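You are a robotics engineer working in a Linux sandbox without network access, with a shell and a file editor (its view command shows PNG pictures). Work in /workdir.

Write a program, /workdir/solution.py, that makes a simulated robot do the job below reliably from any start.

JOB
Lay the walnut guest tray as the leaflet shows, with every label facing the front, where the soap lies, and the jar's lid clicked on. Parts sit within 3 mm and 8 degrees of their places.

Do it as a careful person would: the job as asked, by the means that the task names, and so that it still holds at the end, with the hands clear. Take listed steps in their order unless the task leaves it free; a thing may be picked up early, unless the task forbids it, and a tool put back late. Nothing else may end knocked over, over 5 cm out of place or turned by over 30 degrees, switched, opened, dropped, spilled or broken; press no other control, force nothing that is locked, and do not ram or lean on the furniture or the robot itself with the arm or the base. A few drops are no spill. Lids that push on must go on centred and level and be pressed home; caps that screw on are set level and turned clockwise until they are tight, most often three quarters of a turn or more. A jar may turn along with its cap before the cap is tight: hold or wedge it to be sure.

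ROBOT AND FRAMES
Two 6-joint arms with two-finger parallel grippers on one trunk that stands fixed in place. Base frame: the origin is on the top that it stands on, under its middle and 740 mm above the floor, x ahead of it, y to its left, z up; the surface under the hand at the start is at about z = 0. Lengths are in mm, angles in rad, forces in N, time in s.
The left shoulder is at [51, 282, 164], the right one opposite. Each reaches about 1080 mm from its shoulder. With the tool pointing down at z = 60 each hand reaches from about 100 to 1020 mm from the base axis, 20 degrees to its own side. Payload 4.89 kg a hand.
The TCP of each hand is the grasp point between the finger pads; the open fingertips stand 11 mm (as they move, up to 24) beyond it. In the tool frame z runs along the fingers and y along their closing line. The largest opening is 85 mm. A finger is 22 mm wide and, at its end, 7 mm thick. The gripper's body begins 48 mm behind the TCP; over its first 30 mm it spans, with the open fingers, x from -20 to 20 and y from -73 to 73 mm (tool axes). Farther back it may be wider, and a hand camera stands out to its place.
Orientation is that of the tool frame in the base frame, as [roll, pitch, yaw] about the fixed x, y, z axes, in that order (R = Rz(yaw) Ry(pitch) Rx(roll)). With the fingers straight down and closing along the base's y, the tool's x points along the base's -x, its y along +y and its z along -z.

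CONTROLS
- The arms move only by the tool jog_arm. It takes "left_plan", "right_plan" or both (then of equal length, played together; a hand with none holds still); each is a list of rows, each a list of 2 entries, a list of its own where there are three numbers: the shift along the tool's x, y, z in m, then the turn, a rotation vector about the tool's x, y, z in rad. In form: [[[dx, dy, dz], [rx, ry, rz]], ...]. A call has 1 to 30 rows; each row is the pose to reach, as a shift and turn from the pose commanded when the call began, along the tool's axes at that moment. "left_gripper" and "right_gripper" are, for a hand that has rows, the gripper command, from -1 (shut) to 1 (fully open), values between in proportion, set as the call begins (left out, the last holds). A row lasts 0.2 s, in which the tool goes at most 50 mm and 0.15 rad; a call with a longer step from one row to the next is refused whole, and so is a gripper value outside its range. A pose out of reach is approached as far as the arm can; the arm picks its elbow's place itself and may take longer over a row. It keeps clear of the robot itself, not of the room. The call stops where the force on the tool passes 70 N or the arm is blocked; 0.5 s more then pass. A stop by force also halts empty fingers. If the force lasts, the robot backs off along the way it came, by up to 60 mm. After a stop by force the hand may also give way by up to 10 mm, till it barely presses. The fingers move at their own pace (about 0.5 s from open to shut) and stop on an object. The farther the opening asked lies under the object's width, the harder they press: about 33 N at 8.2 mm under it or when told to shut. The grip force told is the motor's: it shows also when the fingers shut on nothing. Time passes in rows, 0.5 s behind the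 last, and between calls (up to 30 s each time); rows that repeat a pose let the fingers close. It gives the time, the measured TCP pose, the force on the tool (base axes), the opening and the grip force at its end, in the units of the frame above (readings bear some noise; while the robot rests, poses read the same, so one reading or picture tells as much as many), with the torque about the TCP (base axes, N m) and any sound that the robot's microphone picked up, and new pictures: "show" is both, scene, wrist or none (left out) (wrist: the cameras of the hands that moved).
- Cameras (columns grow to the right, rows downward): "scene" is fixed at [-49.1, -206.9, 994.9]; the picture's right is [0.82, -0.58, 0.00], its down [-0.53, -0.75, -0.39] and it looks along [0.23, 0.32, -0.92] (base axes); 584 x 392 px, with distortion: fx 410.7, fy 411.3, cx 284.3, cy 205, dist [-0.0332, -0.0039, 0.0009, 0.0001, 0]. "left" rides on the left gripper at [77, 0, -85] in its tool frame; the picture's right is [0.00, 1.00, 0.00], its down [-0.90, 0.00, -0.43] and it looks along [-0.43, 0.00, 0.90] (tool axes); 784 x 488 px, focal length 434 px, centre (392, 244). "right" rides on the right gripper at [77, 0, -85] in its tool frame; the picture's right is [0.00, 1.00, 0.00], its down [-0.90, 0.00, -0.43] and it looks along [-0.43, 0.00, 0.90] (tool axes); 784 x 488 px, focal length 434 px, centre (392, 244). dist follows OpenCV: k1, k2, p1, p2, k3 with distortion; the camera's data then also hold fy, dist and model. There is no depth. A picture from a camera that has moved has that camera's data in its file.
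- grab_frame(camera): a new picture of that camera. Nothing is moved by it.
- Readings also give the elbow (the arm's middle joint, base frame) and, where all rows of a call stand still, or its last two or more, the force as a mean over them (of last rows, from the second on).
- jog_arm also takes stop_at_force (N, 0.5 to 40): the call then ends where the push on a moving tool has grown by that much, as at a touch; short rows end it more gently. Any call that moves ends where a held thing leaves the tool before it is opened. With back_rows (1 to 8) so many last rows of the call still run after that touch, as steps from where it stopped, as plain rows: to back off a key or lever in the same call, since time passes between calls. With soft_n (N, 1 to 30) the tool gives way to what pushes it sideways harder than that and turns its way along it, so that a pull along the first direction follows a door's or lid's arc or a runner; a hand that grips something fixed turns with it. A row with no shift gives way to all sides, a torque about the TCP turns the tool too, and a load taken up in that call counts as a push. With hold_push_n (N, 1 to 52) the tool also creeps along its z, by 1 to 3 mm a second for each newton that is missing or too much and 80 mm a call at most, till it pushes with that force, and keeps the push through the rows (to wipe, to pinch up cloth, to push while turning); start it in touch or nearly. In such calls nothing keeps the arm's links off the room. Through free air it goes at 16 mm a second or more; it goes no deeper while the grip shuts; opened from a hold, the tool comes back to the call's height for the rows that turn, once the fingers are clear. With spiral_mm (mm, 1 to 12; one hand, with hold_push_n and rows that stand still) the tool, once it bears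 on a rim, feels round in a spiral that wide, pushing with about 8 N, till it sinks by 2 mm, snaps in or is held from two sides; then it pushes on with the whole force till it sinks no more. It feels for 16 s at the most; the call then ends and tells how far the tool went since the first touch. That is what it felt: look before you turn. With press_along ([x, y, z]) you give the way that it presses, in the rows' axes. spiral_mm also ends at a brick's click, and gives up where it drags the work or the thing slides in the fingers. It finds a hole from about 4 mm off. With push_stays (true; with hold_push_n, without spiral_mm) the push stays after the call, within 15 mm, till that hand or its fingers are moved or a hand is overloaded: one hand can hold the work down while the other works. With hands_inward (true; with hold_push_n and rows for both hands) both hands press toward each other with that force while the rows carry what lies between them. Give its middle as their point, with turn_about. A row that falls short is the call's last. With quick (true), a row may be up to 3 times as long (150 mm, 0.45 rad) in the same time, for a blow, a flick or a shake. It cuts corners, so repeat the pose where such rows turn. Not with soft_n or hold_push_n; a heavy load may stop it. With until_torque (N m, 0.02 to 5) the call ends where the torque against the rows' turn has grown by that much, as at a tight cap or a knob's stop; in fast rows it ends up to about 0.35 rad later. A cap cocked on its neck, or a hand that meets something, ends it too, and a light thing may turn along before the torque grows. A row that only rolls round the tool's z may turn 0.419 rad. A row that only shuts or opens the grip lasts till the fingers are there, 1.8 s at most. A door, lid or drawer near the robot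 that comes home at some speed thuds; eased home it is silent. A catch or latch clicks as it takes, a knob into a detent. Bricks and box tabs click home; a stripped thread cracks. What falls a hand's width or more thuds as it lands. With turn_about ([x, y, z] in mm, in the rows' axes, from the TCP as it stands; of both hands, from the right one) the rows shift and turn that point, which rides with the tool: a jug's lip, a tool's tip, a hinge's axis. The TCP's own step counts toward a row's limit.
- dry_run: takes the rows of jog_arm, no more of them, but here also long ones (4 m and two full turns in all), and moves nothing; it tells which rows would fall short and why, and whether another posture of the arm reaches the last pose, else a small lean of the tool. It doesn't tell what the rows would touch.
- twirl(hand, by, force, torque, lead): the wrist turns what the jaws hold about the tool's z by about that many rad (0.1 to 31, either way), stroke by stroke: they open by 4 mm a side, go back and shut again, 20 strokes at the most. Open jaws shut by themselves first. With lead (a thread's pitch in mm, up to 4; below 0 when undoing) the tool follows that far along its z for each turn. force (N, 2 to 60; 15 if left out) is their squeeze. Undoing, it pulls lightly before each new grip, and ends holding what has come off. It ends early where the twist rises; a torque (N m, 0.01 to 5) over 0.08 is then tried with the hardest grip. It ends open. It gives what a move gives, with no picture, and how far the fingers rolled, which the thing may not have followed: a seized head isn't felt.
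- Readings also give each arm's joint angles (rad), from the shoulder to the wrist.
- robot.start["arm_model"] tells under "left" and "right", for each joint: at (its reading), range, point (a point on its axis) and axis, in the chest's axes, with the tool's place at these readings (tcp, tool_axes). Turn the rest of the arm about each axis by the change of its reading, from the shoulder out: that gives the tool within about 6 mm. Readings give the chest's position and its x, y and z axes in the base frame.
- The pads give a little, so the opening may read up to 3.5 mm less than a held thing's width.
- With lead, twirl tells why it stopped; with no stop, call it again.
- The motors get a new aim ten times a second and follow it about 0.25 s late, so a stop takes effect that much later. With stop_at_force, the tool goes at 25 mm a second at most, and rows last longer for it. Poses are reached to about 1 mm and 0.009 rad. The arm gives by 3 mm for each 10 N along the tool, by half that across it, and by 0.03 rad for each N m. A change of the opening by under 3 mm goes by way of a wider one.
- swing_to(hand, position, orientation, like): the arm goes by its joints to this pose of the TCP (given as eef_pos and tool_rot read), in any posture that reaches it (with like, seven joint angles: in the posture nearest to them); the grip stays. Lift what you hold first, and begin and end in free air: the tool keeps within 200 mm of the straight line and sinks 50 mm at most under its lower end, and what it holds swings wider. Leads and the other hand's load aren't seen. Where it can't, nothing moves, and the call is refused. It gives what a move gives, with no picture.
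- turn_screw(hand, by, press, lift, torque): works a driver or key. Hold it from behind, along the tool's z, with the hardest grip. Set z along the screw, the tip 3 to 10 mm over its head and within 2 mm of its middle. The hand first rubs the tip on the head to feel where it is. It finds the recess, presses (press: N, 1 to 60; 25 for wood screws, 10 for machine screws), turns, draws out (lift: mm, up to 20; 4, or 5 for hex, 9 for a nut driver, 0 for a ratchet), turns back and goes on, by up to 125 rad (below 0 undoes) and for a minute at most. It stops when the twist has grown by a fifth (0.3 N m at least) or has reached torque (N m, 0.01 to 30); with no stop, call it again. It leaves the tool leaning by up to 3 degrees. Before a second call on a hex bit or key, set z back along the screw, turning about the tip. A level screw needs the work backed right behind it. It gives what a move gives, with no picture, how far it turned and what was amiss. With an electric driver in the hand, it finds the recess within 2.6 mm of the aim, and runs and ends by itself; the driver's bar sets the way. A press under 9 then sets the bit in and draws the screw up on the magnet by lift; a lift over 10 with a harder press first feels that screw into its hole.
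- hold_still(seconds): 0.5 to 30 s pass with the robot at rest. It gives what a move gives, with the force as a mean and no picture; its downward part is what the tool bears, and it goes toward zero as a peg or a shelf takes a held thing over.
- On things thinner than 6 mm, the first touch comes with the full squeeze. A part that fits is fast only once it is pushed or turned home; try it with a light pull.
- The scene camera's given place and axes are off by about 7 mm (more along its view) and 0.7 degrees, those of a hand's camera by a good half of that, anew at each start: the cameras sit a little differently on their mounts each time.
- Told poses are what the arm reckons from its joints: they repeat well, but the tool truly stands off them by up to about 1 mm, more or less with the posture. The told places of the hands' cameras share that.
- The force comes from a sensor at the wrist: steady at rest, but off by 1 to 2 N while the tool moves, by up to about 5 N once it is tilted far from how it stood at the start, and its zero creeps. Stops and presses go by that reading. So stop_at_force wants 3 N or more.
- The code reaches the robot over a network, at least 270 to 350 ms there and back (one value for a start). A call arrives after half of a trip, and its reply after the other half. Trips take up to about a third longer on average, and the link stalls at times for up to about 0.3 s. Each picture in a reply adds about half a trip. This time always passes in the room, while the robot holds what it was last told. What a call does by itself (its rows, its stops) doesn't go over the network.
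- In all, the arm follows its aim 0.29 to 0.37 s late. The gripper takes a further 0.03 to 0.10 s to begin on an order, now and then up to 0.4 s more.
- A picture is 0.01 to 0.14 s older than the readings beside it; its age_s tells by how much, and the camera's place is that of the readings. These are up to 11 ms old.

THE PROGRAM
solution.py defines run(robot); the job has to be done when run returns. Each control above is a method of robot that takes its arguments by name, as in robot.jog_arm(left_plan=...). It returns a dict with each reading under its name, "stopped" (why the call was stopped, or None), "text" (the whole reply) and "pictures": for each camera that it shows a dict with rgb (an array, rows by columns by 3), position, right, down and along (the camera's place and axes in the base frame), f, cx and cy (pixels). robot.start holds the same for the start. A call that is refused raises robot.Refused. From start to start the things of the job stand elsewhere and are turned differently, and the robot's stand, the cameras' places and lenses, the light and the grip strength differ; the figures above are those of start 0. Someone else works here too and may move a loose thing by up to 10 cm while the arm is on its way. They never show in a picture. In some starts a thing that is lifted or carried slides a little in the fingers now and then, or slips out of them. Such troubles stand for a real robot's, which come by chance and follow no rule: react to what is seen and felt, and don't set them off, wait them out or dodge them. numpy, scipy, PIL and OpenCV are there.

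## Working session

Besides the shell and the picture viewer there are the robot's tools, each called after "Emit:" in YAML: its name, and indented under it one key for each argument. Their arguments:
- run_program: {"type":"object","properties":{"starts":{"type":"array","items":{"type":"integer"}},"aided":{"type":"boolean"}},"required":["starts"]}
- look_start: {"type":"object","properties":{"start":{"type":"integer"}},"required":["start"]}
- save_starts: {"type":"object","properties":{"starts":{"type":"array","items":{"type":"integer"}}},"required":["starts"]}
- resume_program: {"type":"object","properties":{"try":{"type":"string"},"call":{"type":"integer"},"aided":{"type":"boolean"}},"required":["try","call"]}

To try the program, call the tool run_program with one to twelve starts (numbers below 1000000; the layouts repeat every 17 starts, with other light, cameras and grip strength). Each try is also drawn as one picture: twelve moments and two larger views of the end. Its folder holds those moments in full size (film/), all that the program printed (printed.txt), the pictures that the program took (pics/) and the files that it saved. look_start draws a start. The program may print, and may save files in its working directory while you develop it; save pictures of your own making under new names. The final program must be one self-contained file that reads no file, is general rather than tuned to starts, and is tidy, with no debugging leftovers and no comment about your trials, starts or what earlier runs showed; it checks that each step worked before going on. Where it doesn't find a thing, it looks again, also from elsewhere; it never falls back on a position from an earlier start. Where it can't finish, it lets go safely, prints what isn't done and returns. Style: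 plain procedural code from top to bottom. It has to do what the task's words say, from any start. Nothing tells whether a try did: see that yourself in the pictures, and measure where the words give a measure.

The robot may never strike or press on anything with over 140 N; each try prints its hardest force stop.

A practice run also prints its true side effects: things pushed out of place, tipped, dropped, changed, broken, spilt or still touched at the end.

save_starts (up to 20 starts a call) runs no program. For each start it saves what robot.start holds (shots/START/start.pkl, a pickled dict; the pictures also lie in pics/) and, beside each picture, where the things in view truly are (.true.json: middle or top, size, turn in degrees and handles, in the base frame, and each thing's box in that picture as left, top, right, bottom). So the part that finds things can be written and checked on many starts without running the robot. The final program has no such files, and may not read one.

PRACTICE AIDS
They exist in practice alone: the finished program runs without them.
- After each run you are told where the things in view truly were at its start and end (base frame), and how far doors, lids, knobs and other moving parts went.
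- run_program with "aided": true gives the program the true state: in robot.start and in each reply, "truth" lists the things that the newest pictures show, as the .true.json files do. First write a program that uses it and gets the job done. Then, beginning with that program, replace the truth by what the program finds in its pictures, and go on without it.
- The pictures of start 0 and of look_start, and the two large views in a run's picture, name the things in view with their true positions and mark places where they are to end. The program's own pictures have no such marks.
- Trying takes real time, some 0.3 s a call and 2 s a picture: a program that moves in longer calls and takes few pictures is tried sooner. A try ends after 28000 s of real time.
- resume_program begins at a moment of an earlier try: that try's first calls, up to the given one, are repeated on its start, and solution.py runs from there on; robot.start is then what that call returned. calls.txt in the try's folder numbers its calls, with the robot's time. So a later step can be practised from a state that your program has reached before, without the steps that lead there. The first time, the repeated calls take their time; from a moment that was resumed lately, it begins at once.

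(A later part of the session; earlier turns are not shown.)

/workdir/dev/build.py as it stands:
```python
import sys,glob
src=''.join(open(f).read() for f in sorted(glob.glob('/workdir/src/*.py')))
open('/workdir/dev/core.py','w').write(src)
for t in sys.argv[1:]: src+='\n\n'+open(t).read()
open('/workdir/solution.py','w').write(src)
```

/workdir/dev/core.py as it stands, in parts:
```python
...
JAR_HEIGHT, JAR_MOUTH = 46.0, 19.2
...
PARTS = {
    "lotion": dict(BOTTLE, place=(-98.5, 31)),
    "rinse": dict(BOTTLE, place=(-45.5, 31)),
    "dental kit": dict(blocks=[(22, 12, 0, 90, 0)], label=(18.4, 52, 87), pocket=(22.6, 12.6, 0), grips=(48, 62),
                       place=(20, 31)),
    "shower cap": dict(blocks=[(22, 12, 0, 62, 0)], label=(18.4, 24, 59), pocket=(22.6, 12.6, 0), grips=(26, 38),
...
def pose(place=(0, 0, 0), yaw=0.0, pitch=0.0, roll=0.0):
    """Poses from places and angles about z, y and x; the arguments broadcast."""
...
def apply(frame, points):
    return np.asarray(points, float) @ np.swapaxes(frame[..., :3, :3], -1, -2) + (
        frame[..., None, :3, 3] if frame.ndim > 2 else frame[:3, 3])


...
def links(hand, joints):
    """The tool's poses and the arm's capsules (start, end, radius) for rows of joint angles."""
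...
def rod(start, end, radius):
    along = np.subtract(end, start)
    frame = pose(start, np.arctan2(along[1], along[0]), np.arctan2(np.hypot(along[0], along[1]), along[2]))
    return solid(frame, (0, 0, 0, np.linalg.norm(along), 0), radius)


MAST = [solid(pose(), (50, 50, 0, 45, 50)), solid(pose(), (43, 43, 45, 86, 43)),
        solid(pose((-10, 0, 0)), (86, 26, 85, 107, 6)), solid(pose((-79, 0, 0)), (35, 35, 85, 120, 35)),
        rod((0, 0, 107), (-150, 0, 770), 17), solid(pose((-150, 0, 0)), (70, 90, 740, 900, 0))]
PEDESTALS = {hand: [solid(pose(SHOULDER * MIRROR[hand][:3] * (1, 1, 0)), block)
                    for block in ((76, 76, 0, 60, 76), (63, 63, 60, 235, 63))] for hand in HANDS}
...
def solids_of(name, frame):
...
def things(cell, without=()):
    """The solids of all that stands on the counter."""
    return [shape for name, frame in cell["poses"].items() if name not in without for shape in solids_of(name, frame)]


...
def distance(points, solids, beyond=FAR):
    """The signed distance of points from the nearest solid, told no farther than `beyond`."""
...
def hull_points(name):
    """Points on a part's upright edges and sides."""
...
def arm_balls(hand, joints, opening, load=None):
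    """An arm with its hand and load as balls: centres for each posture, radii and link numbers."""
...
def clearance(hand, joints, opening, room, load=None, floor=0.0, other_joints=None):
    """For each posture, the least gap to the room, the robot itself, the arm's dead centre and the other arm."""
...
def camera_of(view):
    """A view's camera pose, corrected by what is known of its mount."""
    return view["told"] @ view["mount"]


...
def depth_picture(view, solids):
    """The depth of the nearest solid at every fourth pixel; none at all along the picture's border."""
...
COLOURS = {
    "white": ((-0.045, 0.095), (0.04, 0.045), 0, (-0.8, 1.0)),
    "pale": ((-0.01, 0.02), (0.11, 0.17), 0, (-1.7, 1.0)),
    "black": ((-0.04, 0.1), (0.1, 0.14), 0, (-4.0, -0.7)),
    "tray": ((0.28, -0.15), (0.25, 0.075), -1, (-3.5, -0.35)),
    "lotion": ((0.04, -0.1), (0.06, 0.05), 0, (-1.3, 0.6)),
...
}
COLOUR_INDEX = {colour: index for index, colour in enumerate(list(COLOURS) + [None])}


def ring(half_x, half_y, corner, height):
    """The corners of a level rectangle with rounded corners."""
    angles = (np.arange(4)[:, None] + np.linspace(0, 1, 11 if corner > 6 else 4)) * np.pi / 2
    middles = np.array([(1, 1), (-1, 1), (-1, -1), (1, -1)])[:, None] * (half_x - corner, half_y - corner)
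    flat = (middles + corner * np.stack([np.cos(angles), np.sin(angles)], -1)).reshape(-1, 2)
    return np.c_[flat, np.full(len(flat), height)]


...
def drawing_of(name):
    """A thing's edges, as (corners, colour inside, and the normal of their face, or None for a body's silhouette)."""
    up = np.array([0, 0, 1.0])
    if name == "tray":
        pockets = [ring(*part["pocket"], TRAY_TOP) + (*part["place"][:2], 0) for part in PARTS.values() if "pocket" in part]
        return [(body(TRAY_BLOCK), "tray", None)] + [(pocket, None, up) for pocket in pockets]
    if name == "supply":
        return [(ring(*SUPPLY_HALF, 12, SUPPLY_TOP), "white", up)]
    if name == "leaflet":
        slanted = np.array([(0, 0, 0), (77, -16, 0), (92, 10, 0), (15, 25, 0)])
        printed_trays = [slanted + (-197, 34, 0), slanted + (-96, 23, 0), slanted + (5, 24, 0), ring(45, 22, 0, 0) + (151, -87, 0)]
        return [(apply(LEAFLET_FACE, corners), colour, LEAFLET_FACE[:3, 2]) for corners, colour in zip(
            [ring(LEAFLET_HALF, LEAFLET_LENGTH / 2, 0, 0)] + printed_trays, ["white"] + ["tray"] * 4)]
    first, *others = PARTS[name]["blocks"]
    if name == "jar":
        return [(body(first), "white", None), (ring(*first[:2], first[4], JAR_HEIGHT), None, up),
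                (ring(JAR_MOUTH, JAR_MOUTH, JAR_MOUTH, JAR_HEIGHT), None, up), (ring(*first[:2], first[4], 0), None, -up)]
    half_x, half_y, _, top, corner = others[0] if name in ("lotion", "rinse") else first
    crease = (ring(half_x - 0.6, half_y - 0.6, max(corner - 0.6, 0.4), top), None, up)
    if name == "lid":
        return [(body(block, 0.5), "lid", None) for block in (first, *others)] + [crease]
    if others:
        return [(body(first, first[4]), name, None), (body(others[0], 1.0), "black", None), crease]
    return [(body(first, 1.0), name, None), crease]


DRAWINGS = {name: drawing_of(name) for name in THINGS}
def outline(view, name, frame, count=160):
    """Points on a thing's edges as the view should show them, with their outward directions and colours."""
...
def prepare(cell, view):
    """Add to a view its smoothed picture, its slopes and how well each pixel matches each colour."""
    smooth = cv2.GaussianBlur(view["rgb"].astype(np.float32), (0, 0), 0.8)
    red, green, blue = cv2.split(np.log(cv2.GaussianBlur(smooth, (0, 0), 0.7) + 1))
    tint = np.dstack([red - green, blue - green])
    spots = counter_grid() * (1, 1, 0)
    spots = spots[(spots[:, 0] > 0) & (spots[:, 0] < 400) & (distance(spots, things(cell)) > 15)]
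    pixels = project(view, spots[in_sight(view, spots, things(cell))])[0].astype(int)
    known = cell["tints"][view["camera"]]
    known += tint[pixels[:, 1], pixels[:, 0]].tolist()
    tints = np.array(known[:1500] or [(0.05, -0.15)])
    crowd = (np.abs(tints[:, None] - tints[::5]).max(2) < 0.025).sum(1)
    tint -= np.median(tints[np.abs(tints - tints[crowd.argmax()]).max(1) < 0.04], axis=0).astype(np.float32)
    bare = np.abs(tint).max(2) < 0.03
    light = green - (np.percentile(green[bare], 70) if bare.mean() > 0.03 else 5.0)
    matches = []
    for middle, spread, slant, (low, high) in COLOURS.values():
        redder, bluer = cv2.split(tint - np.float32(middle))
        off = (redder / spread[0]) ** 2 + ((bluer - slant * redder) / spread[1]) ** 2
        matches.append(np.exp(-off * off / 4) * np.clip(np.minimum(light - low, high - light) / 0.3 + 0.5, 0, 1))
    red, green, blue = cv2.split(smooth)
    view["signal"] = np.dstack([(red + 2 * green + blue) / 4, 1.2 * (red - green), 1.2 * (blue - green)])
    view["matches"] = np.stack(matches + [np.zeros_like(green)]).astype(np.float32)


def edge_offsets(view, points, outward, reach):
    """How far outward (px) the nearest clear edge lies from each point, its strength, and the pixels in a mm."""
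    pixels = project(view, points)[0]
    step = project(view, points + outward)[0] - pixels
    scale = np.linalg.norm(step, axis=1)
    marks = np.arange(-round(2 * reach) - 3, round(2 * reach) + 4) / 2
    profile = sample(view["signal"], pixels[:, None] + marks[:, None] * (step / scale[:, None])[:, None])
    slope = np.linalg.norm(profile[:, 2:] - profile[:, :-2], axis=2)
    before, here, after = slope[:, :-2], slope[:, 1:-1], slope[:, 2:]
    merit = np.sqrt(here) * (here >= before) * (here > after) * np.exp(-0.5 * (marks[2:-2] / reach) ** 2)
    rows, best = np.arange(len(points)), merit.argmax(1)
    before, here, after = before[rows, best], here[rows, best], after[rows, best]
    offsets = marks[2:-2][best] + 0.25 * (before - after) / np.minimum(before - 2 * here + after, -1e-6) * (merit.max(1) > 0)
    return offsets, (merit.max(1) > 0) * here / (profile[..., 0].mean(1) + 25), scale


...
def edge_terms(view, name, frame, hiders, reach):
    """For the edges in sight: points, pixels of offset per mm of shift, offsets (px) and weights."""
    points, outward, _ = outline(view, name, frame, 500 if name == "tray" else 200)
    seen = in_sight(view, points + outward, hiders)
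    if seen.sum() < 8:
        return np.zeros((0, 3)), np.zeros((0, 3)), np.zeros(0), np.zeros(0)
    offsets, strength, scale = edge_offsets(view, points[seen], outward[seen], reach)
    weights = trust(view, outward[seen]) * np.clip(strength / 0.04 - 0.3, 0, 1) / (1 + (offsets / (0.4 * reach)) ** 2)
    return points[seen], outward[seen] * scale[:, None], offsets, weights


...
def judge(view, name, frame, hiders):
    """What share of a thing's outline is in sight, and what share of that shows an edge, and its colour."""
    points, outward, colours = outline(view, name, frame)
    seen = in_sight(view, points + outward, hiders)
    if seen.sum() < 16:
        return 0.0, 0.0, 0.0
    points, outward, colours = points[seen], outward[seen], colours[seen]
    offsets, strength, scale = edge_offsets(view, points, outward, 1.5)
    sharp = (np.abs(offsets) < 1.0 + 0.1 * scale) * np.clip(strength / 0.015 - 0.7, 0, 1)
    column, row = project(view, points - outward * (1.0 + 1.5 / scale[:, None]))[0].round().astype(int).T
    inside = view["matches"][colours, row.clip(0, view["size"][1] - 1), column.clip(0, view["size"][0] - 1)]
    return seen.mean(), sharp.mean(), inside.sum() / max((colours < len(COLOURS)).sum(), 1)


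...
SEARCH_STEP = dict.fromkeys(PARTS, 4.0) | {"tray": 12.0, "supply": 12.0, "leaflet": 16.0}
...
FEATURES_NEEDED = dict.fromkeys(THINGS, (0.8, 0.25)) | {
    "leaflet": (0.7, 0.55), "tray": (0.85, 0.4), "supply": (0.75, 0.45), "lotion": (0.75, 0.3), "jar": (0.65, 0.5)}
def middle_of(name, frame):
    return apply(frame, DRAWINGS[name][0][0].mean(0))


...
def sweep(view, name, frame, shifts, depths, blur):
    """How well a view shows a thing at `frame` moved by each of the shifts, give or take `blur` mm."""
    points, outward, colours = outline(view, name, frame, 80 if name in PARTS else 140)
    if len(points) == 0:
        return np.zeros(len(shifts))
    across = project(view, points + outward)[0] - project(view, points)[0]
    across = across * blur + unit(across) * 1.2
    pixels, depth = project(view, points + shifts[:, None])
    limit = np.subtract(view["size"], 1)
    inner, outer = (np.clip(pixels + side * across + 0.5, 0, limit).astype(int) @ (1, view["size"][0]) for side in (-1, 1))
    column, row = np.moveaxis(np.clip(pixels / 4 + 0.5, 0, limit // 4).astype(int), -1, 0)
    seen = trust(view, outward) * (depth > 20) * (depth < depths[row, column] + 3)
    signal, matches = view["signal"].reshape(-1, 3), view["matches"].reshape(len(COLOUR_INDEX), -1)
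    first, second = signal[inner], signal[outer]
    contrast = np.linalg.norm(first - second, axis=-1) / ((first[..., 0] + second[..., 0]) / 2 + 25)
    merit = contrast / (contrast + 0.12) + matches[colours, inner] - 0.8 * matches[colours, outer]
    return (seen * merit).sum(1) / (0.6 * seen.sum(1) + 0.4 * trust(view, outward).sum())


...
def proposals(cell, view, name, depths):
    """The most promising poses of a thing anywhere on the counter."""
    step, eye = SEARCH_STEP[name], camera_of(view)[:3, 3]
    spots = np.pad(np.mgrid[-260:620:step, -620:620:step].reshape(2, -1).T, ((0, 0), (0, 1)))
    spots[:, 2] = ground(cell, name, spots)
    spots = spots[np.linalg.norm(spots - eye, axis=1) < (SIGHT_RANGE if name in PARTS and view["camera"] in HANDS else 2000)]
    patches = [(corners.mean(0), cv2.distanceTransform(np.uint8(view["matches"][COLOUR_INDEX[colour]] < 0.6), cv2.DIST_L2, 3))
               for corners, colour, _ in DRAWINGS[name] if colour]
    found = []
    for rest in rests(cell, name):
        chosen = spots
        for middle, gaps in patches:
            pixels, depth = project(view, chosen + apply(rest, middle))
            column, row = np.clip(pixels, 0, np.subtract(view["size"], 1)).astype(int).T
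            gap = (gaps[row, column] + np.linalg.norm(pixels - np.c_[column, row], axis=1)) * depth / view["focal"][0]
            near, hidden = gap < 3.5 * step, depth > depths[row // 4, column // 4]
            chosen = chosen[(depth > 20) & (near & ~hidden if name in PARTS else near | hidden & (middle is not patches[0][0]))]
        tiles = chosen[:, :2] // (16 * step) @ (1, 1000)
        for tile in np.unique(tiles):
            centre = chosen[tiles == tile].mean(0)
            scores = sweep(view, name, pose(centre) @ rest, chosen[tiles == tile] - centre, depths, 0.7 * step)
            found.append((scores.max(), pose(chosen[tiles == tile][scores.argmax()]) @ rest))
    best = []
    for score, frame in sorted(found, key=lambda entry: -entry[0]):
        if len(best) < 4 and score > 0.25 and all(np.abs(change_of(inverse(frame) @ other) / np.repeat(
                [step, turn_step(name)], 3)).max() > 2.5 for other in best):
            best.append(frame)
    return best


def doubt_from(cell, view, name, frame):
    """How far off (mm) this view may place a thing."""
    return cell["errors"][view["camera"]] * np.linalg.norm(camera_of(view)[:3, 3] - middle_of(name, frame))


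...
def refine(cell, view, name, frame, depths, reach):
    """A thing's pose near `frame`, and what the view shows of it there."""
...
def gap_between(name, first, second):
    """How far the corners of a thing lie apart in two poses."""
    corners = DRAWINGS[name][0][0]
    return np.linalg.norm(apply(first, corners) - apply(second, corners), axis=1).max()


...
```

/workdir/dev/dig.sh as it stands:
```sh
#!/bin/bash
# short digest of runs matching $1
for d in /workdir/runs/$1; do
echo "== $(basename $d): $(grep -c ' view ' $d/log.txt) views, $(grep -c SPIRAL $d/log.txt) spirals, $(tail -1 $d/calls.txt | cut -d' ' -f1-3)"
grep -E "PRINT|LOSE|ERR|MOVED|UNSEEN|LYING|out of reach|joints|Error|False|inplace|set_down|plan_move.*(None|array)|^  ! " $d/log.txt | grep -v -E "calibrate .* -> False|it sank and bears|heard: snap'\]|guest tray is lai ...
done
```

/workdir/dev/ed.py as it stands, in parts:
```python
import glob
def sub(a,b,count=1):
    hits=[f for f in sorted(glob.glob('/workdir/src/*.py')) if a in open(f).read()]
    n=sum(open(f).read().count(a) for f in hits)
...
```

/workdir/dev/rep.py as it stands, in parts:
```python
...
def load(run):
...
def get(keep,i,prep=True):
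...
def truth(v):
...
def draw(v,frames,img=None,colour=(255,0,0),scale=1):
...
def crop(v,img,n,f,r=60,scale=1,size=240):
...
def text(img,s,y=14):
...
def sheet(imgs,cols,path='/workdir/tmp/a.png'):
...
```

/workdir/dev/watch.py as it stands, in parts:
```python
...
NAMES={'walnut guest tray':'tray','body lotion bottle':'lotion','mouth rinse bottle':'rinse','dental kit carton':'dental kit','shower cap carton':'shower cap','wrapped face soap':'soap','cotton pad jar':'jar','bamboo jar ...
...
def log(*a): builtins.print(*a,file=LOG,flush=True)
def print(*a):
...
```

```bash
cd /workdir && sed -i 's/| grep -v -E "it sank/| grep -v -E "calibrate .* -> False|it sank/' dev/dig.sh && dev/dig.sh "022_*" 200 30
```

```text
== 022_start10: 83 views, 0 spirals, 366 831.8 s
view 5  r ['calibrate'] trlilo MOVED lotion[-26.   4.  -0.] ERR tray 12/6
view 7  r ['calibrate'] trsh MOVED tray[10. 13.  0.]
view 8  r ['calibrate'] trsh MOVED tray[  3. -21.   0.] ERR tray 12/6
view 10  l ['calibrate'] trlilo MOVED lotion[ 15. -10.   0.]
view 14 again s ['overview'] trsuridesolilo MOVED dental kit[ 7. -4.  0.]
inplace shower cap None
plan_move soap -> ('soap', 'right', 2.35, 'tilt', 0.3, array([300., -40.,   0.])) | call 216 clock 486.9 cpu 2
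plan_move soap -> ('soap', 'right', 2.37, 'tilt', 0.3, array([300., -40.,   0.])) | call 223 clock 508.6 cpu 2
view 52  r ['set_down'] so held[-0.2  1.  -0.5]
view 53  r ['set_down'] so
set_down right -> True | call 246 clock 555.4 cpu 1
== 022_start14: 206 views, 0 spirals, 856 2704.3 s
LOSE jar [118.69 146.66   4.  ]
view 5  l ['survey'] suridelija +jar[225. 293.  26.]LYING ERR jar 174/12
view 15  l ['calibrate'] tr MOVED tray[10. -3. -0.]
view 16  l ['calibrate'] tr MOVED tray[-19.  11.   0.]
LOSE jar [225.13 292.56  26.5 ]
view 29  r [] trsudeshsoliloja +jar[112. 167.  27.]LYING ERR jar 23/3
LOSE jar [111.83 166.78  26.5 ]
view 34  l [] lerideshsoliloja +jar[142. 216.  26.]LYING ERR jar 69/2
LOSE jar [142.05 215.68  26.5 ]
view 46  r [] lesush MOVED leaflet[ 6. -8.  0.]
view 58  r ['examine'] rija +jar[192. 303.  26.]LYING ERR jar 167/1
LOSE jar [191.65 302.56  26.5 ]
view 71  l ['examine'] sushja +jar[88. 63. 26.]LYING ERR jar 94/2
plan_move soap -> ('soap', 'right', 2.32, 'tilt', 0.3, array([315., 215.,   0.])) | call 347 clock 1009.6 cpu 2
plan_move soap -> ('soap', 'right', 2.42, 'tilt', 0.3, array([270., 395.,   0.])) | call 356 clock 1042.5 cpu 2
view 82  r ['set_down'] so held[-0.1  0.2  0.2]
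view 83  r ['set_down'] so
set_down right -> True | call 378 clock 1085.4 cpu 1
plan_move jar -> ('jar', 'left', 3.52, 'tilt', 0.8, array([270., 395.,   0.])) | call 409 clock 1151.4 cpu 11
LOSE jar [88.19 62.73 26.5 ]
view 92  l ['examine'] letrsuli MOVED leaflet[-5.  9.  0.]
view 101  l ['examine'] sulija +jar[315. 110.  22.]LYING ERR jar 193/3
view 102  l ['examine'] lija MOVED jar[-161.   27.    4.] ERR jar 31/3
PRINT trying again: the jar does not show clearly
plan_move jar -> None | call 480 clock 1372.7 cpu 0
LOSE jar [154.26 136.92  26.5 ]
view 124  r ['examine'] suja +jar[169. 164.   4.] ERR jar 46/3
LOSE jar [169.15 164.1    4.  ]
! 578 1701.7 ['left hand out of reach, approached as far as the arm can: row 2 (row 2: joint 1 at its end (1 is at the shoulder); short by 17.0 mm and 0.087 rad)']
joints (array([-2.96, -0.3 ,  0.91,  0.61,  1.58,  0.03]), array([-2.96, -0.3 ,  0.91,  0.61,  1.58,  0.03]))
== 022_start5: 81 views, 0 spirals, 366 850.2 s
view 0  s ['survey'] lesudeshsoliloja +leaflet[479.   7.   0.] +supply[-186.  175.   -0.] +dental kit[151. 103.   0.] +shower cap[244.  86.   0.] +soap[ 83. 254.   0.] +lid[89. 73.  0.] +lotion[264. 2
view 2  r ['survey'] trrideshsoliloja MOVED jar[-79.  97.   0.] +tray[ 135. -122.    0.] +rinse[167. 373.   0.]
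view 14  r ['sharpen'] susolija MOVED supply[328.  20.  -0.]
view 16  r ['examine'] letrdeshlilo MOVED leaflet[  4. -10.   0.] ERR leaflet 11/3
plan_move rinse -> ('rinse', 'left', 3.73, 'tilt', 0.8, array([-60., 200.,   0.])) | call 105 clock 272.7 cpu 2
! 112 289.8 ["left hand out of reach, approached as far as the arm can: row 2 (row 2: the arm would meet the robot's body; short by 18.0 mm and 0.0 rad)"]
joints (array([ 0.53, -0.32,  2.64,  1.76,  2.18,  2.4 ]), array([ 0.53, -0.31,  2.64,  1.76,  2.18,  2.41]))
! 113 291.0 ["left hand out of reach, approached as far as the arm can: row 1 (row 1: the arm would meet the robot's body; short by 8.0 mm and 0.0 rad)"]
joints (array([ 0.53, -0.31,  2.64,  1.76,  2.18,  2.4 ]), array([ 0.53, -0.31,  2.64,  1.76,  2.18,  2.41]))
! 114 292.1 ["left hand out of reach, approached as far as the arm can: row 1 (row 1: the arm would meet the robot's body; short by 8.0 mm and 0.0 rad)"]
joints (array([ 0.53, -0.31,  2.64,  1.76,  2.18,  2.4 ]), array([ 0.53, -0.31,  2.64,  1.77,  2.18,  2.41]))
! 115 293.3 ["left hand out of reach, approached as far as the arm can: row 1 (row 1: the arm would meet the robot's body; short by 8.0 mm and 0.0 rad)"]
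joints (array([ 0.53, -0.31,  2.64,  1.76,  2.18,  2.4 ]), array([ 0.53, -0.31,  2.64,  1.77,  2.18,  2.41]))
! 116 294.4 ["left hand out of reach, approached as far as the arm can: row 1 (row 1: the arm would meet the robot's body; short by 8.0 mm and 0.0 rad)"]
joints (array([ 0.53, -0.31,  2.64,  1.76,  2.18,  2.4 ]), array([ 0.53, -0.31,  2.64,  1.77,  2.18,  2.41]))
view 27  l ['set_down'] risusoja held[3.2 0.5 4.4]
view 28  l ['set_down'] risoja
set_down left -> True | call 127 clock 318.3 cpu 2
inplace shower cap None
== 022_start6: 175 views, 1 spirals, 776 1870.2 s
LOSE jar [120.86 166.64   4.  ]
view 8  r ['survey'] trja +jar[ -88. -316.   22.]LYING ERR jar 528/38
LOSE jar [ -87.94 -316.3    22.5 ]
view 11  l ['survey'] surideshsoja +jar[239.  92.  26.]LYING ERR jar 137/30
LOSE jar [239.02  91.66  26.5 ]
view 29  l [] letrrideshlija +jar[469. 123.  22.]LYING ERR jar 348/2
LOSE shower cap [216.04 196.43   4.  ]
LOSE rinse [370.36 242.45 116.6 ]
PRINT trying again: the rinse slipped out of the fingers
view 44  l ['examine'] suridesolija ERR jar 355/2
plan_move soap -> ('soap', 'right', 2.45, 'tilt', 0.3, array([-45., 185.,   0.])) | call 286 clock 707.9 cpu 2
plan_move soap -> ('soap', 'right', 2.42, 'tilt', 0.3, array([-45., 185.,   0.])) | call 298 clock 740.0 cpu 2
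view 71  r ['set_down'] so held[ 0.1  0.2 -0.5]
view 72  r ['set_down'] so
set_down right -> True | call 320 clock 783.8 cpu 1
inplace soap None
plan_move jar -> None | call 355 clock 857.1 cpu 0
view 80  l ['examine'] lija MOVED jar[-9.  3.  0.] ERR jar 346/1
view 85  l ['examine'] lesulija ERR jar 339/2
LOSE jar [460.04 120.46  22.5 ]
view 92  l ['examine'] lesulija +jar[465. 121.  22.]LYING ERR jar 344/2
PRINT trying again: the jar does not show clearly
plan_move jar -> None | call 408 clock 993.8 cpu 0
LOSE jar [464.84 120.58  22.5 ]
view 99  l ['examine'] lesulija +jar[122. 166.  50.]LYING
plan_move jar -> ('jar', 'left', 2.87, 'tilt', 0.8, array([-68. , 185. ,  22.5])) | call 432 clock 1048.4 cpu 4
view 104  l ['set_down'] jasu held[-0.1 -0.3 -0.2]
view 105  l ['set_down'] sulija
set_down left -> True | call 456 clock 1104.7 cpu 3
plan_move jar -> ('jar', 'right', 2.45, 'tilt', 0.55, array([360., 230.,   0.])) | call 456 clock 1104.7 cpu 14
```

```bash
cd /workdir && head -12 runs/022_start14/log.txt | cut -c1-300; head -16 runs/022_start6/log.txt | cut -c1-300; cat > tmp/j1.py <<'E'
import sys; sys.path.insert(0,'/workdir/dev')
from rep import *
imgs=[]
for run,idx in eval(sys.argv[1]):
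  keep=load(run); f=truth(keep[0]).get('jar')
  for i in idx:
    cell,v=get(keep,i); n='jar'; f=truth(keep[i]).get(n,f)
    known=cell['poses'].get(n,f)
    if judge(v,n,f,things(cell,[n]))[0]<.3: continue
    depths=np.minimum(depth_picture(v,v['blockers']),depth_picture(v,things(cell,[n])))
    s=refine(cell,v,n,known,depths,cell['doubts'].get(n,0)+doubt_from(cell,v,n,known)+3)
    cell['fallen'].pop(n,None)
    s2=refine(cell,v,n,f,depths,8)
    print(run,i,v['camera'],'doubt',round(cell['doubts'].get(n,0),1),'near',round(doubt_from(cell,v,n,f),1),'known',np.array(judge(v,n,s['fitted'],things(cell,[n]))),s['shown'],'truth',np.array(judge(v,n,s2['fitted'],things(cell,[n]))))
    img=draw(v,{n:s2['fitted']},scale=3)
    imgs.append(text(crop(v,img,n,f,50,3,256),f'{run[-2:]} {i}'))
sheet(imgs[:20],5)
E
python tmp/j1.py "[('022_start14',range(0,40)),('022_start6',range(0,20))]"
```

```text
      view 0  s ['survey'] letrsudeshsolija +leaflet[384. -92.   0.] +tray[ 145. -170.    0.] +supply[159. 174.   0.] +dental kit[306. 162.   0.] +shower cap[ 28. 113.   0.] +soap[117. 270.   4.] +lid[109.  64.   4.] +jar[119. 147.   4.]
      view 1  s ['overview'] letrsudeshlija
  overview ->  | call 4 clock 19.1 cpu 1
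  LOSE jar [118.69 146.66   4.  ]
      view 2  r ['survey'] trsudeshsolilo +lotion[182. 236.   4.]
      view 3  l ['survey'] trsurideshsolilo +rinse[280. 398.   0.]
      view 4  r ['survey'] letrsuli
      view 5  l ['survey'] suridelija +jar[225. 293.  26.]LYING ERR jar 174/12
      view 6  r ['calibrate'] tr
      view 7  r ['calibrate'] 
      view 8  r ['calibrate'] tr
      view 9  r ['calibrate'] 
      view 0  s ['survey'] letrsurideshlija +leaflet[477. -73.   0.] +tray[ 176. -161.    0.] +supply[159. 180.  -0.] +rinse[364. 246.   0.] +dental kit[307. 162.   0.] +shower cap[209. 200.   4.] +lid[116.  79.   4.] +jar[121. 167.   4.]
      view 1  s ['overview'] letrsurideshli
  overview ->  | call 4 clock 19.5 cpu 1
  LOSE jar [120.86 166.64   4.  ]
      view 2  r ['survey'] trsurideshsolilo +soap[130. 273.   4.] +lotion[-50. 205.   0.]
      view 3  r ['survey'] trsudeshsolilo
      view 4  r ['survey'] letr
      view 5  l ['survey'] rish
      view 6  r ['survey'] trsurideshsoli
      view 7  r ['survey'] surideshlilo
      view 8  r ['survey'] trja +jar[ -88. -316.   22.]LYING ERR jar 528/38
  LOSE jar [ -87.94 -316.3    22.5 ]
      view 9  r ['survey'] rideli
      view 10  r ['survey'] solo
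      view 11  l ['survey'] surideshsoja +jar[239.  92.  26.]LYING ERR jar 137/30
      view 12  r ['calibrate'] tr
022_start14 0 scene doubt 0 near 21.3 known [1.   0.76 0.95] True truth [1.   0.77 0.94]
022_start14 1 scene doubt 25.3 near 21.3 known [0.84 0.75 0.94] True truth [0.84 0.76 0.92]
022_start14 2 right doubt 25.3 near 15.0 known [1.   0.38 0.9 ] False truth [1.   0.83 0.94]
022_start14 3 left doubt 25.3 near 14.2 known [1.   0.42 0.82] False truth [0.84 0.97 0.99]
022_start14 4 right doubt 25.3 near 18.0 known [0.88 0.46 0.81] False truth [0.38 0.97 0.91]
022_start14 5 left doubt 25.3 near 15.2 known [0.67 0.34 0.77] False truth [0.53 0.3  0.49]
022_start14 17 scene doubt 12.3 near 21.3 known [0.77 0.48 0.97] False truth [1.   0.79 1.  ]
022_start14 19 right doubt 12.3 near 2.8 known [1.   0.75 0.86] True truth [1.   0.6  0.88]
022_start14 20 right doubt 12.3 near 1.7 known [0.85 0.68 0.91] True truth [1.   0.61 0.84]
022_start14 21 right doubt 12.3 near 1.7 known [1.   0.5  0.95] False truth [1.   0.63 0.89]
022_start14 22 left doubt 12.3 near 2.0 known [1.   0.96 0.94] True truth [1.   0.97 0.93]
022_start14 23 right doubt 12.3 near 2.2 known [1.   0.9  0.99] True truth [1.   0.99 0.98]
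022_start14 25 right doubt 12.3 near 1.5 known [0.89 1.   0.99] True truth [1.   0.99 0.96]
022_start14 28 left doubt 12.3 near 2.5 known [0.59 0.64 0.8 ] False truth [0.44 0.87 0.94]
022_start14 29 right doubt 12.3 near 2.2 known [0.9  0.82 0.82] True truth [0.91 0.73 0.84]
022_start14 30 right doubt 2.6 near 0.6 known [0.99 0.38 0.7 ] False truth [0.86 0.85 0.93]
022_start14 31 right doubt 2.6 near 1.0 known [0.92 0.95 0.77] True truth [1.   0.87 0.79]
022_start14 32 right doubt 2.6 near 1.8 known [1.   1.   0.99] True truth [1.   1.   0.99]
022_start14 33 right doubt 2.6 near 2.3 known [1.   0.98 0.47] False truth [1.   0.99 0.43]
022_start14 34 left doubt 2.6 near 2.2 known [1.   0.7  0.92] True truth [1.   0.92 0.97]
022_start14 35 right doubt 2.3 near 1.2 known [0.76 0.22 0.98] False truth [0.51 0.93 0.97]
022_start6 0 scene doubt 0 near 26.2 known [1.   0.52 0.99] False truth [1.   0.7  0.97]
022_start6 1 scene doubt 29.5 near 26.2 known [0.94 0.56 0.91] False truth [0.84 0.73 0.9 ]
022_start6 2 right doubt 29.5 near 15.1 known [1.   0.31 0.94] False truth [0.95 0.85 0.96]
022_start6 3 right doubt 29.5 near 13.6 known [0.97 0.44 0.71] False truth [0.9  0.75 0.96]
022_start6 6 right doubt 29.5 near 15.6 known [1.   0.42 0.84] False truth [1.   0.89 0.97]
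022_start6 7 right doubt 29.5 near 13.0 known [1.   0.3  0.92] False truth [0.88 0.63 0.99]
```

View /workdir/tmp/a.png

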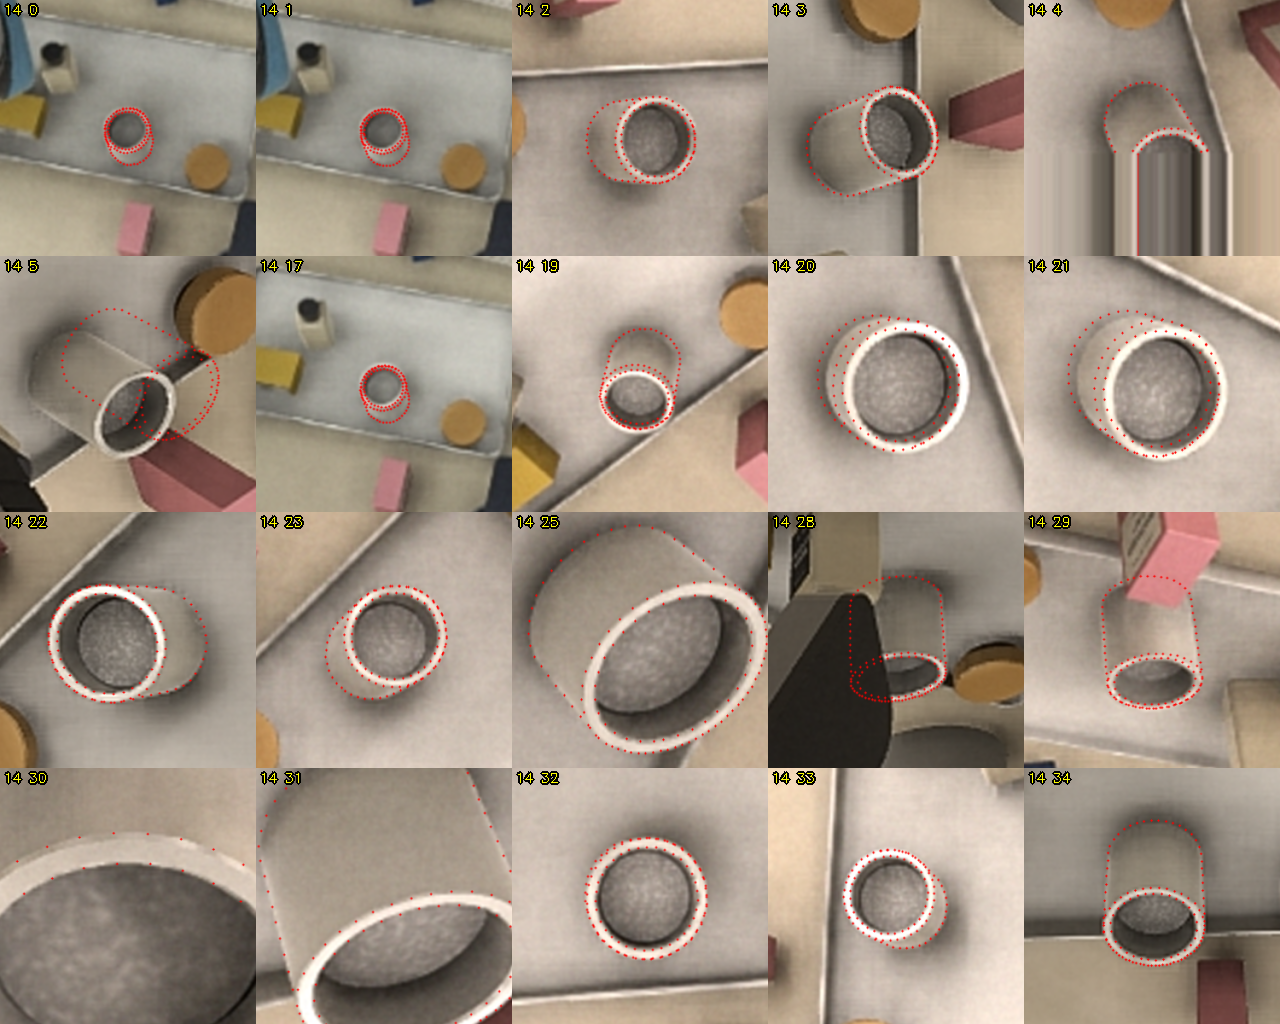

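```bash
cd /workdir && cat > tmp/e3.py <<'E'
import sys; sys.path.insert(0,'dev')
from ed import *
sub('''COLOUR_INDEX = {colour: index for index, colour in enumerate(list(COLOURS) + [None])}
''','''# An edge without a colour may yet be known to be brighter or darker inside than outside.
COLOUR_INDEX = {colour: index for index, colour in enumerate(list(COLOURS) + [None, "brighter", "darker"])}
OUTWARD_RISE = np.r_[np.zeros(len(COLOURS) + 1), -1, 1]
''')
sub('''(ring(*first[:2], first[4], JAR_HEIGHT), None, up),
                (ring(JAR_MOUTH, JAR_MOUTH, JAR_MOUTH, JAR_HEIGHT), None, up),''','''(ring(*first[:2], first[4], JAR_HEIGHT), "brighter", up),
                (ring(JAR_MOUTH, JAR_MOUTH, JAR_MOUTH, JAR_HEIGHT), "darker", up),''')
sub('matches + [np.zeros_like(green)])','matches + [np.zeros_like(green)] * 3)')
sub('def edge_offsets(view, points, outward, reach):','def edge_offsets(view, points, outward, colours, reach):')
sub('''    slope = np.linalg.norm(profile[:, 2:] - profile[:, :-2], axis=2)
''','''    rises = profile[:, 2:] - profile[:, :-2]
    slope = np.linalg.norm(rises, axis=2) * (rises[..., 0] * OUTWARD_RISE[colours, None] >= 0)
''')
sub('points, outward, _ = outline(view, name, frame, 500','points, outward, colours = outline(view, name, frame, 500')
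sub('edge_offsets(view, points[seen], outward[seen], reach)','edge_offsets(view, points[seen], outward[seen], colours[seen], reach)')
sub('edge_offsets(view, points, outward, 1.5)','edge_offsets(view, points, outward, colours, 1.5)')
sub('''    contrast = np.linalg.norm(first - second, axis=-1) / ((first[..., 0] + second[..., 0]) / 2 + 25)
    merit = contrast / (contrast + 0.12) + matches''','''    hollow = OUTWARD_RISE[colours] > 0
    contrast = np.where(hollow, (second - first)[..., 0], np.linalg.norm(first - second, axis=-1))
    contrast /= (first[..., 0] + second[..., 0]) / 2 + 25
    merit = (1 + 2 * hollow) * contrast / (np.abs(contrast) + 0.12) + matches''')
sub('for corners, colour, _ in DRAWINGS[name] if colour]','for corners, colour, _ in DRAWINGS[name] if colour in COLOURS]')
E
python tmp/e3.py && python dev/build.py dev/watch.py && python tmp/j1.py "[('022_start14',range(0,40)),('022_start6',range(0,20))]" | cut -c5-; cat > tmp/f1.py <<'E'
"""find statistics: usage runs names step -> pickle of records"""
import sys; sys.path.insert(0,'/workdir/dev')
from rep import *
import time
runs,names,step,out=sys.argv[1].split(','),sys.argv[2].split(','),int(sys.argv[3]),sys.argv[4]
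if names==['all']: names=list(PARTS)
rec=[]
for run in runs:
    keep=load(run); T={}
    for i,k in enumerate(keep):
        for t in k['truth'] or []:
            if t['name'] in NAMES: T[NAMES[t['name']]]=t
        if i%step or i<1: continue
        cell,v=get(keep,i)
        for h,x in cell['held'].items():
            if x and h==v['camera']: v['blockers']+=[(*s[:3],1.5) for s in solids_of(x[0],v['tool']@x[1])]
        rd=depth_picture(v,v['blockers'])
        for n in names:
            if n not in T or n in cell['placed'] or any(x and x[0]==n for x in cell['held'].values()): continue
            t=T[n]; c=dict(cell); c['poses']={m:f for m,f in cell['poses'].items() if m!=n}; c['fallen']={n:np.eye(4)}
            if t['tilt']>5 or t['centre'][2]>60: continue
            tf=pose(np.array(t['centre'])-(0,0,max(b[3] for b in PARTS[n]['blocks'])/2),np.radians(t['yaw']))
            hid=things(c); depths=np.minimum(rd,depth_picture(v,hid)); dist=np.linalg.norm(camera_of(v)[:3,3]-tf[:3,3])
            vis=judge(v,n,tf,hid)[0]; S=[]
            taken=things(c,['tray','supply'])+MAST+PEDESTALS['left']+PEDESTALS['right']
            for f in proposals(c,v,n,depths):
                s=refine(c,v,n,f,depths,1.2*SEARCH_STEP[n]); j=judge(v,n,s['fitted'],hid)
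                S.append(dict(err=np.linalg.norm(middle_of(n,s['frame'])[:2]-tf[:2,3]),up=s['frame'][2,2],seen=j[0],edges=j[1],colour=j[2],mid=distance(middle_of(n,s['frame']),taken).min(),hull=distance(apply(s['frame'],hull_points(n)),taken).min(),frame=s['fitted'],drift=gap_between(n,s['frame'],s['fitted']),dist=np.linalg.norm(camera_of(v)[:3,3]-s['frame'][:3,3])))
            rec.append(dict(run=run,i=i,cam=v['camera'],name=n,vis=vis,dist=dist,tol=3+1.5*cell['errors'][v['camera']]*dist,S=S))
    pickle.dump(rec,open(out,'wb'))
E
cat > tmp/f2.py <<'E'
import sys,pickle,glob; sys.path.insert(0,'/workdir/dev')
from rep import *
rec=[r for f in glob.glob(sys.argv[1]) for r in pickle.load(open(f,'rb'))]
for n in PARTS:
    R=[r for r in rec if r['name']==n]
    if not R: continue
    le,lc=FEATURES_NEEDED[n]
    vis=[r for r in R if r['vis']>.7 and (r['dist']<680 or r['cam']=='scene')]
    true=[max([s for s in r['S'] if s['err']<r['tol'] and s['up']>.9],key=lambda s:s['edges'],default=None) for r in vis]
    e=np.array([s['edges'] if s else 0 for s in true]); c=np.array([s['colour'] if s else 0 for s in true])
    print(n,'views',len(R),'visible',len(vis),'proposed',(e>0).sum(),'found',((e>le)&(c>lc)).sum(),'edges pct',np.percentile(e[e>0],[2,10,25,50]),'colour',np.percentile(c[e>0],[2,10,25,50]))
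    for kind,cond in(('upright',lambda s:s['up']>.9),('other',lambda s:s['up']<.9)):
        F=sorted([(s['edges'],s,r) for r in R for s in r['S'] if cond(s) and (s['err']>r['tol']+5 or s['up']<.9) and s['seen']>.4 and s['colour']>lc and s['mid']>-2 and s['edges']>le-.1],key=lambda x:-x[0])
        print('   false',kind,len(F),'above',sum(x[0]>le for x in F))
        for _,s,r in F[:int(sys.argv[2])]: print('      ',r['run'],r['i'],r['cam'][0],{k:round(float(s[k]),2) for k in('err','up','seen','edges','colour','hull','drift','dist')})
E
(timeout 520 python tmp/f1.py 022_start14,021_start2,021_start5 jar 3 tmp/fj_a.pkl & timeout 520 python tmp/f1.py 022_start6,022_start10,021_start3,021_start4 jar 3 tmp/fj_b.pkl; wait); python tmp/f2.py "tmp/fj_*.pkl" 10
```

```text
start14 0 scene doubt 0 near 21.3 known [1.   0.71 0.99] True truth [1.   0.71 0.99]
start14 1 scene doubt 25.3 near 21.3 known [1.   0.68 0.99] True truth [1.   0.66 0.99]
start14 2 right doubt 25.3 near 15.0 known [1.   0.91 0.96] True truth [1.   0.88 0.95]
start14 3 left doubt 25.3 near 14.2 known [0.93 0.32 0.33] False truth [1.   0.29 0.5 ]
start14 4 right doubt 25.3 near 18.0 known [0.8  0.32 0.96] False truth [0.38 0.97 0.91]
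start14 5 left doubt 25.3 near 15.2 known [1.   0.2  0.74] False truth [0.53 0.16 0.49]
start14 17 scene doubt 12.3 near 21.3 known [0.77 0.48 0.97] False truth [1.   0.65 1.  ]
start14 19 right doubt 12.3 near 2.8 known [1.   0.91 0.96] True truth [1.   0.9  0.96]
start14 20 right doubt 12.3 near 1.7 known [1.   1.   0.57] True truth [1.   1.   0.56]
start14 21 right doubt 12.3 near 1.7 known [1.   0.96 0.85] True truth [1.   0.99 0.83]
start14 22 left doubt 12.3 near 2.0 known [1.   0.96 0.94] True truth [1.   0.97 0.93]
start14 23 right doubt 12.3 near 2.2 known [1.   0.98 0.98] True truth [1.   0.99 0.98]
start14 25 right doubt 12.3 near 1.5 known [0.89 1.   0.99] True truth [1.   0.98 0.96]
start14 28 left doubt 12.3 near 2.5 known [0.65 0.48 0.74] False truth [0.44 0.92 0.94]
start14 29 right doubt 12.3 near 2.2 known [0.88 0.74 0.89] True truth [0.92 0.76 0.84]
start14 30 right doubt 2.6 near 0.6 known [0.99 0.38 0.7 ] False truth [0.86 0.81 0.93]
start14 31 right doubt 2.6 near 1.0 known [0.93 0.93 0.78] True truth [1.   0.87 0.79]
start14 32 right doubt 2.6 near 1.8 known [1.   1.   0.99] True truth [1.   1.   0.99]
start14 33 right doubt 2.6 near 2.3 known [1.   0.98 0.42] False truth [1.   0.98 0.42]
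start14 34 left doubt 2.6 near 2.2 known [1.   0.9  0.97] True truth [1.   0.92 0.97]
start14 35 right doubt 2.3 near 1.2 known [0.76 0.22 0.98] False truth [0.51 0.94 0.97]
start6 0 scene doubt 0 near 26.2 known [1.   0.61 0.98] False truth [1.   0.62 0.99]
start6 1 scene doubt 29.5 near 26.2 known [0.99 0.41 0.64] False truth [0.9  0.62 0.94]
start6 2 right doubt 29.5 near 15.1 known [1.   0.89 0.93] True truth [1.   0.89 0.93]
start6 3 right doubt 29.5 near 13.6 known [0.94 0.25 0.57] False truth [1.   0.78 0.88]
start6 6 right doubt 29.5 near 15.6 known [1.   0.15 0.7 ] False truth [1.   0.89 0.97]
start6 7 right doubt 29.5 near 13.0 known [1.   0.85 0.95] True truth [0.85 0.94 1.  ]
jar views 229 visible 72 proposed 69 found 68 edges pct [0.71 0.78 0.88 0.92] colour [0.57 0.84 0.91 0.97]
   false upright 0 above 0
   false other 80 above 28
       022_start10 48 r {'err': 0.77, 'up': -1.0, 'seen': 0.87, 'edges': 1.0, 'colour': 0.96, 'hull': 34.44, 'drift': 0.81, 'dist': 192.9}
       021_start4 60 l {'err': 125.21, 'up': 0.0, 'seen': 0.51, 'edges': 0.84, 'colour': 0.95, 'hull': 40.0, 'drift': 1.82, 'dist': 185.34}
       021_start4 60 l {'err': 125.21, 'up': 0.0, 'seen': 0.51, 'edges': 0.84, 'colour': 0.95, 'hull': 40.0, 'drift': 1.82, 'dist': 185.65}
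       021_start4 15 s {'err': 288.25, 'up': 0.0, 'seen': 0.47, 'edges': 0.81, 'colour': 1.0, 'hull': 40.0, 'drift': 2.0, 'dist': 1107.46}
       021_start4 15 s {'err': 288.25, 'up': 0.0, 'seen': 0.47, 'edges': 0.81, 'colour': 1.0, 'hull': 40.0, 'drift': 2.0, 'dist': 1111.66}
       022_start6 93 l {'err': 0.49, 'up': -1.0, 'seen': 0.72, 'edges': 0.81, 'colour': 0.85, 'hull': 40.0, 'drift': 4.96, 'dist': 459.26}
       021_start4 60 l {'err': 127.31, 'up': 0.0, 'seen': 0.53, 'edges': 0.79, 'colour': 0.9, 'hull': 40.0, 'drift': 1.66, 'dist': 187.22}
       021_start4 60 l {'err': 127.31, 'up': 0.0, 'seen': 0.53, 'edges': 0.79, 'colour': 0.9, 'hull': 40.0, 'drift': 1.66, 'dist': 183.86}
       021_start4 15 s {'err': 268.95, 'up': 0.0, 'seen': 0.87, 'edges': 0.79, 'colour': 0.83, 'hull': -9.23, 'drift': 1.17, 'dist': 1168.31}
       021_start4 15 s {'err': 268.95, 'up': 0.0, 'seen': 0.87, 'edges': 0.79, 'colour': 0.83, 'hull': -9.23, 'drift': 1.17, 'dist': 1170.66}
```

```bash
cd /workdir && cat > tmp/c1.py <<'E'
import sys; sys.path.insert(0,'/workdir/dev')
from rep import *
import re
J=[]
for f in sorted(glob.glob('/workdir/runs/0[12]*/log.txt')):
    L=open(f).read().split('\n')
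    for a,b in zip(L,L[1:]):
        if "robot's body" in a and 'joints' in b:
            q=np.array([float(x) for x in re.findall(r'\[([^\]]*)\]',b)[0].replace(',',' ').split()]); h='left' if 'left hand' in a else 'right'
            if not any(np.abs(q-p).max()<.03 for _,_,p in J): J.append((f.split('/')[-2],h,q))
for run,h,q in J:
    c,r,l=arm_balls(h,q,43); caps=links(h,q)[1]; out={}
    for nm,S in(('mast',MAST),('ped',PEDESTALS[h])):
        d=distance(c[0],S,200)-r; out[nm]={int(k):int(d[l==k].min()) for k in range(2,8) if d[l==k].min()<45}
    for idx in (0,1,2,3):
        a,b,rad=caps[idx]; d=distance(c[0],[rod(a[0],b[0],rad)],200)-r; out[idx]={int(k):int(d[l==k].min()) for k in range(max(idx+3,4),8) if d[l==k].min()<50}
    print(run,h,q,round(clearance(h,q,43,[])[0],1),{k:v for k,v in out.items() if v})
E
python tmp/c1.py | tail -20;  grep -v "calibrate .* -> False" runs/022_start6/log.txt | cut -c1-200 | sed -n '/LOSE shower cap/,+32p'
```

```text
021_start5 left [ 0.53 -0.33  2.63  1.75  2.17  2.41] 9.5 {'ped': {7: 27}, 0: {7: 48}}
  LOSE shower cap [216.04 196.43   4.  ]
      view 38  l ['examine'] de
      view 39  l ['examine'] rideshli +shower cap[214. 198.   4.]
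 examine rinse left ->  | call 156 clock 438.2 cpu 5
 plan_move rinse -> ('rinse', 'left', 0.75, 'tilt', 0.0, '') | call 156 clock 438.2 cpu 0
      view 40  l ['take'] ridesh
      view 41  l ['take'] ri
  LOSE rinse [370.36 242.45 116.6 ]
PRINT trying again: the rinse slipped out of the fingers
 recover ->  | call 169 clock 464.1 cpu 0
      view 42  l [] surideshsoli +rinse[370. 243.   0.]
 plan_move rinse -> ('rinse', 'left', 0.75, 'tilt', 0.0, '') | call 173 clock 475.3 cpu 0
      view 43  l ['examine'] surideshso
      view 44  l ['examine'] suridesolija ERR jar 355/2
      view 45  l ['examine'] de
      view 46  l ['examine'] ridesh
 examine rinse left ->  | call 186 clock 506.7 cpu 6
 plan_move rinse -> ('rinse', 'left', 0.75, 'tilt', 0.0, '') | call 186 clock 506.7 cpu 0
      view 47  l ['take'] ridesh
      view 48  l ['take'] ri
 take ->  | call 199 clock 532.8 cpu 1
      view 49  l ['put_in_place'] ritr held[-0.9  0.4  1. ]
      view 50  l ['put_in_place'] ri held[ 0.1  0.1 -0. ]
 put_in_place left ->  | call 213 clock 559.0 cpu 1
      view 51  l [] tr
 confirm ->  | call 215 clock 560.3 cpu 0
 plan_move dental kit -> ('dental kit', 'left', 0.83, 'tilt', 0.0, '') | call 215 clock 560.3 cpu 1
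      view 52  l ['examine'] sudeshso
      view 53  l ['examine'] de
 examine dental kit left ->  | call 221 clock 576.5 cpu 3
 plan_move dental kit -> ('dental kit', 'left', 0.83, 'tilt', 0.0, '') | call 221 clock 576.5 cpu 1
      view 54  l ['take'] desh
      view 55  l ['take'] sh
```

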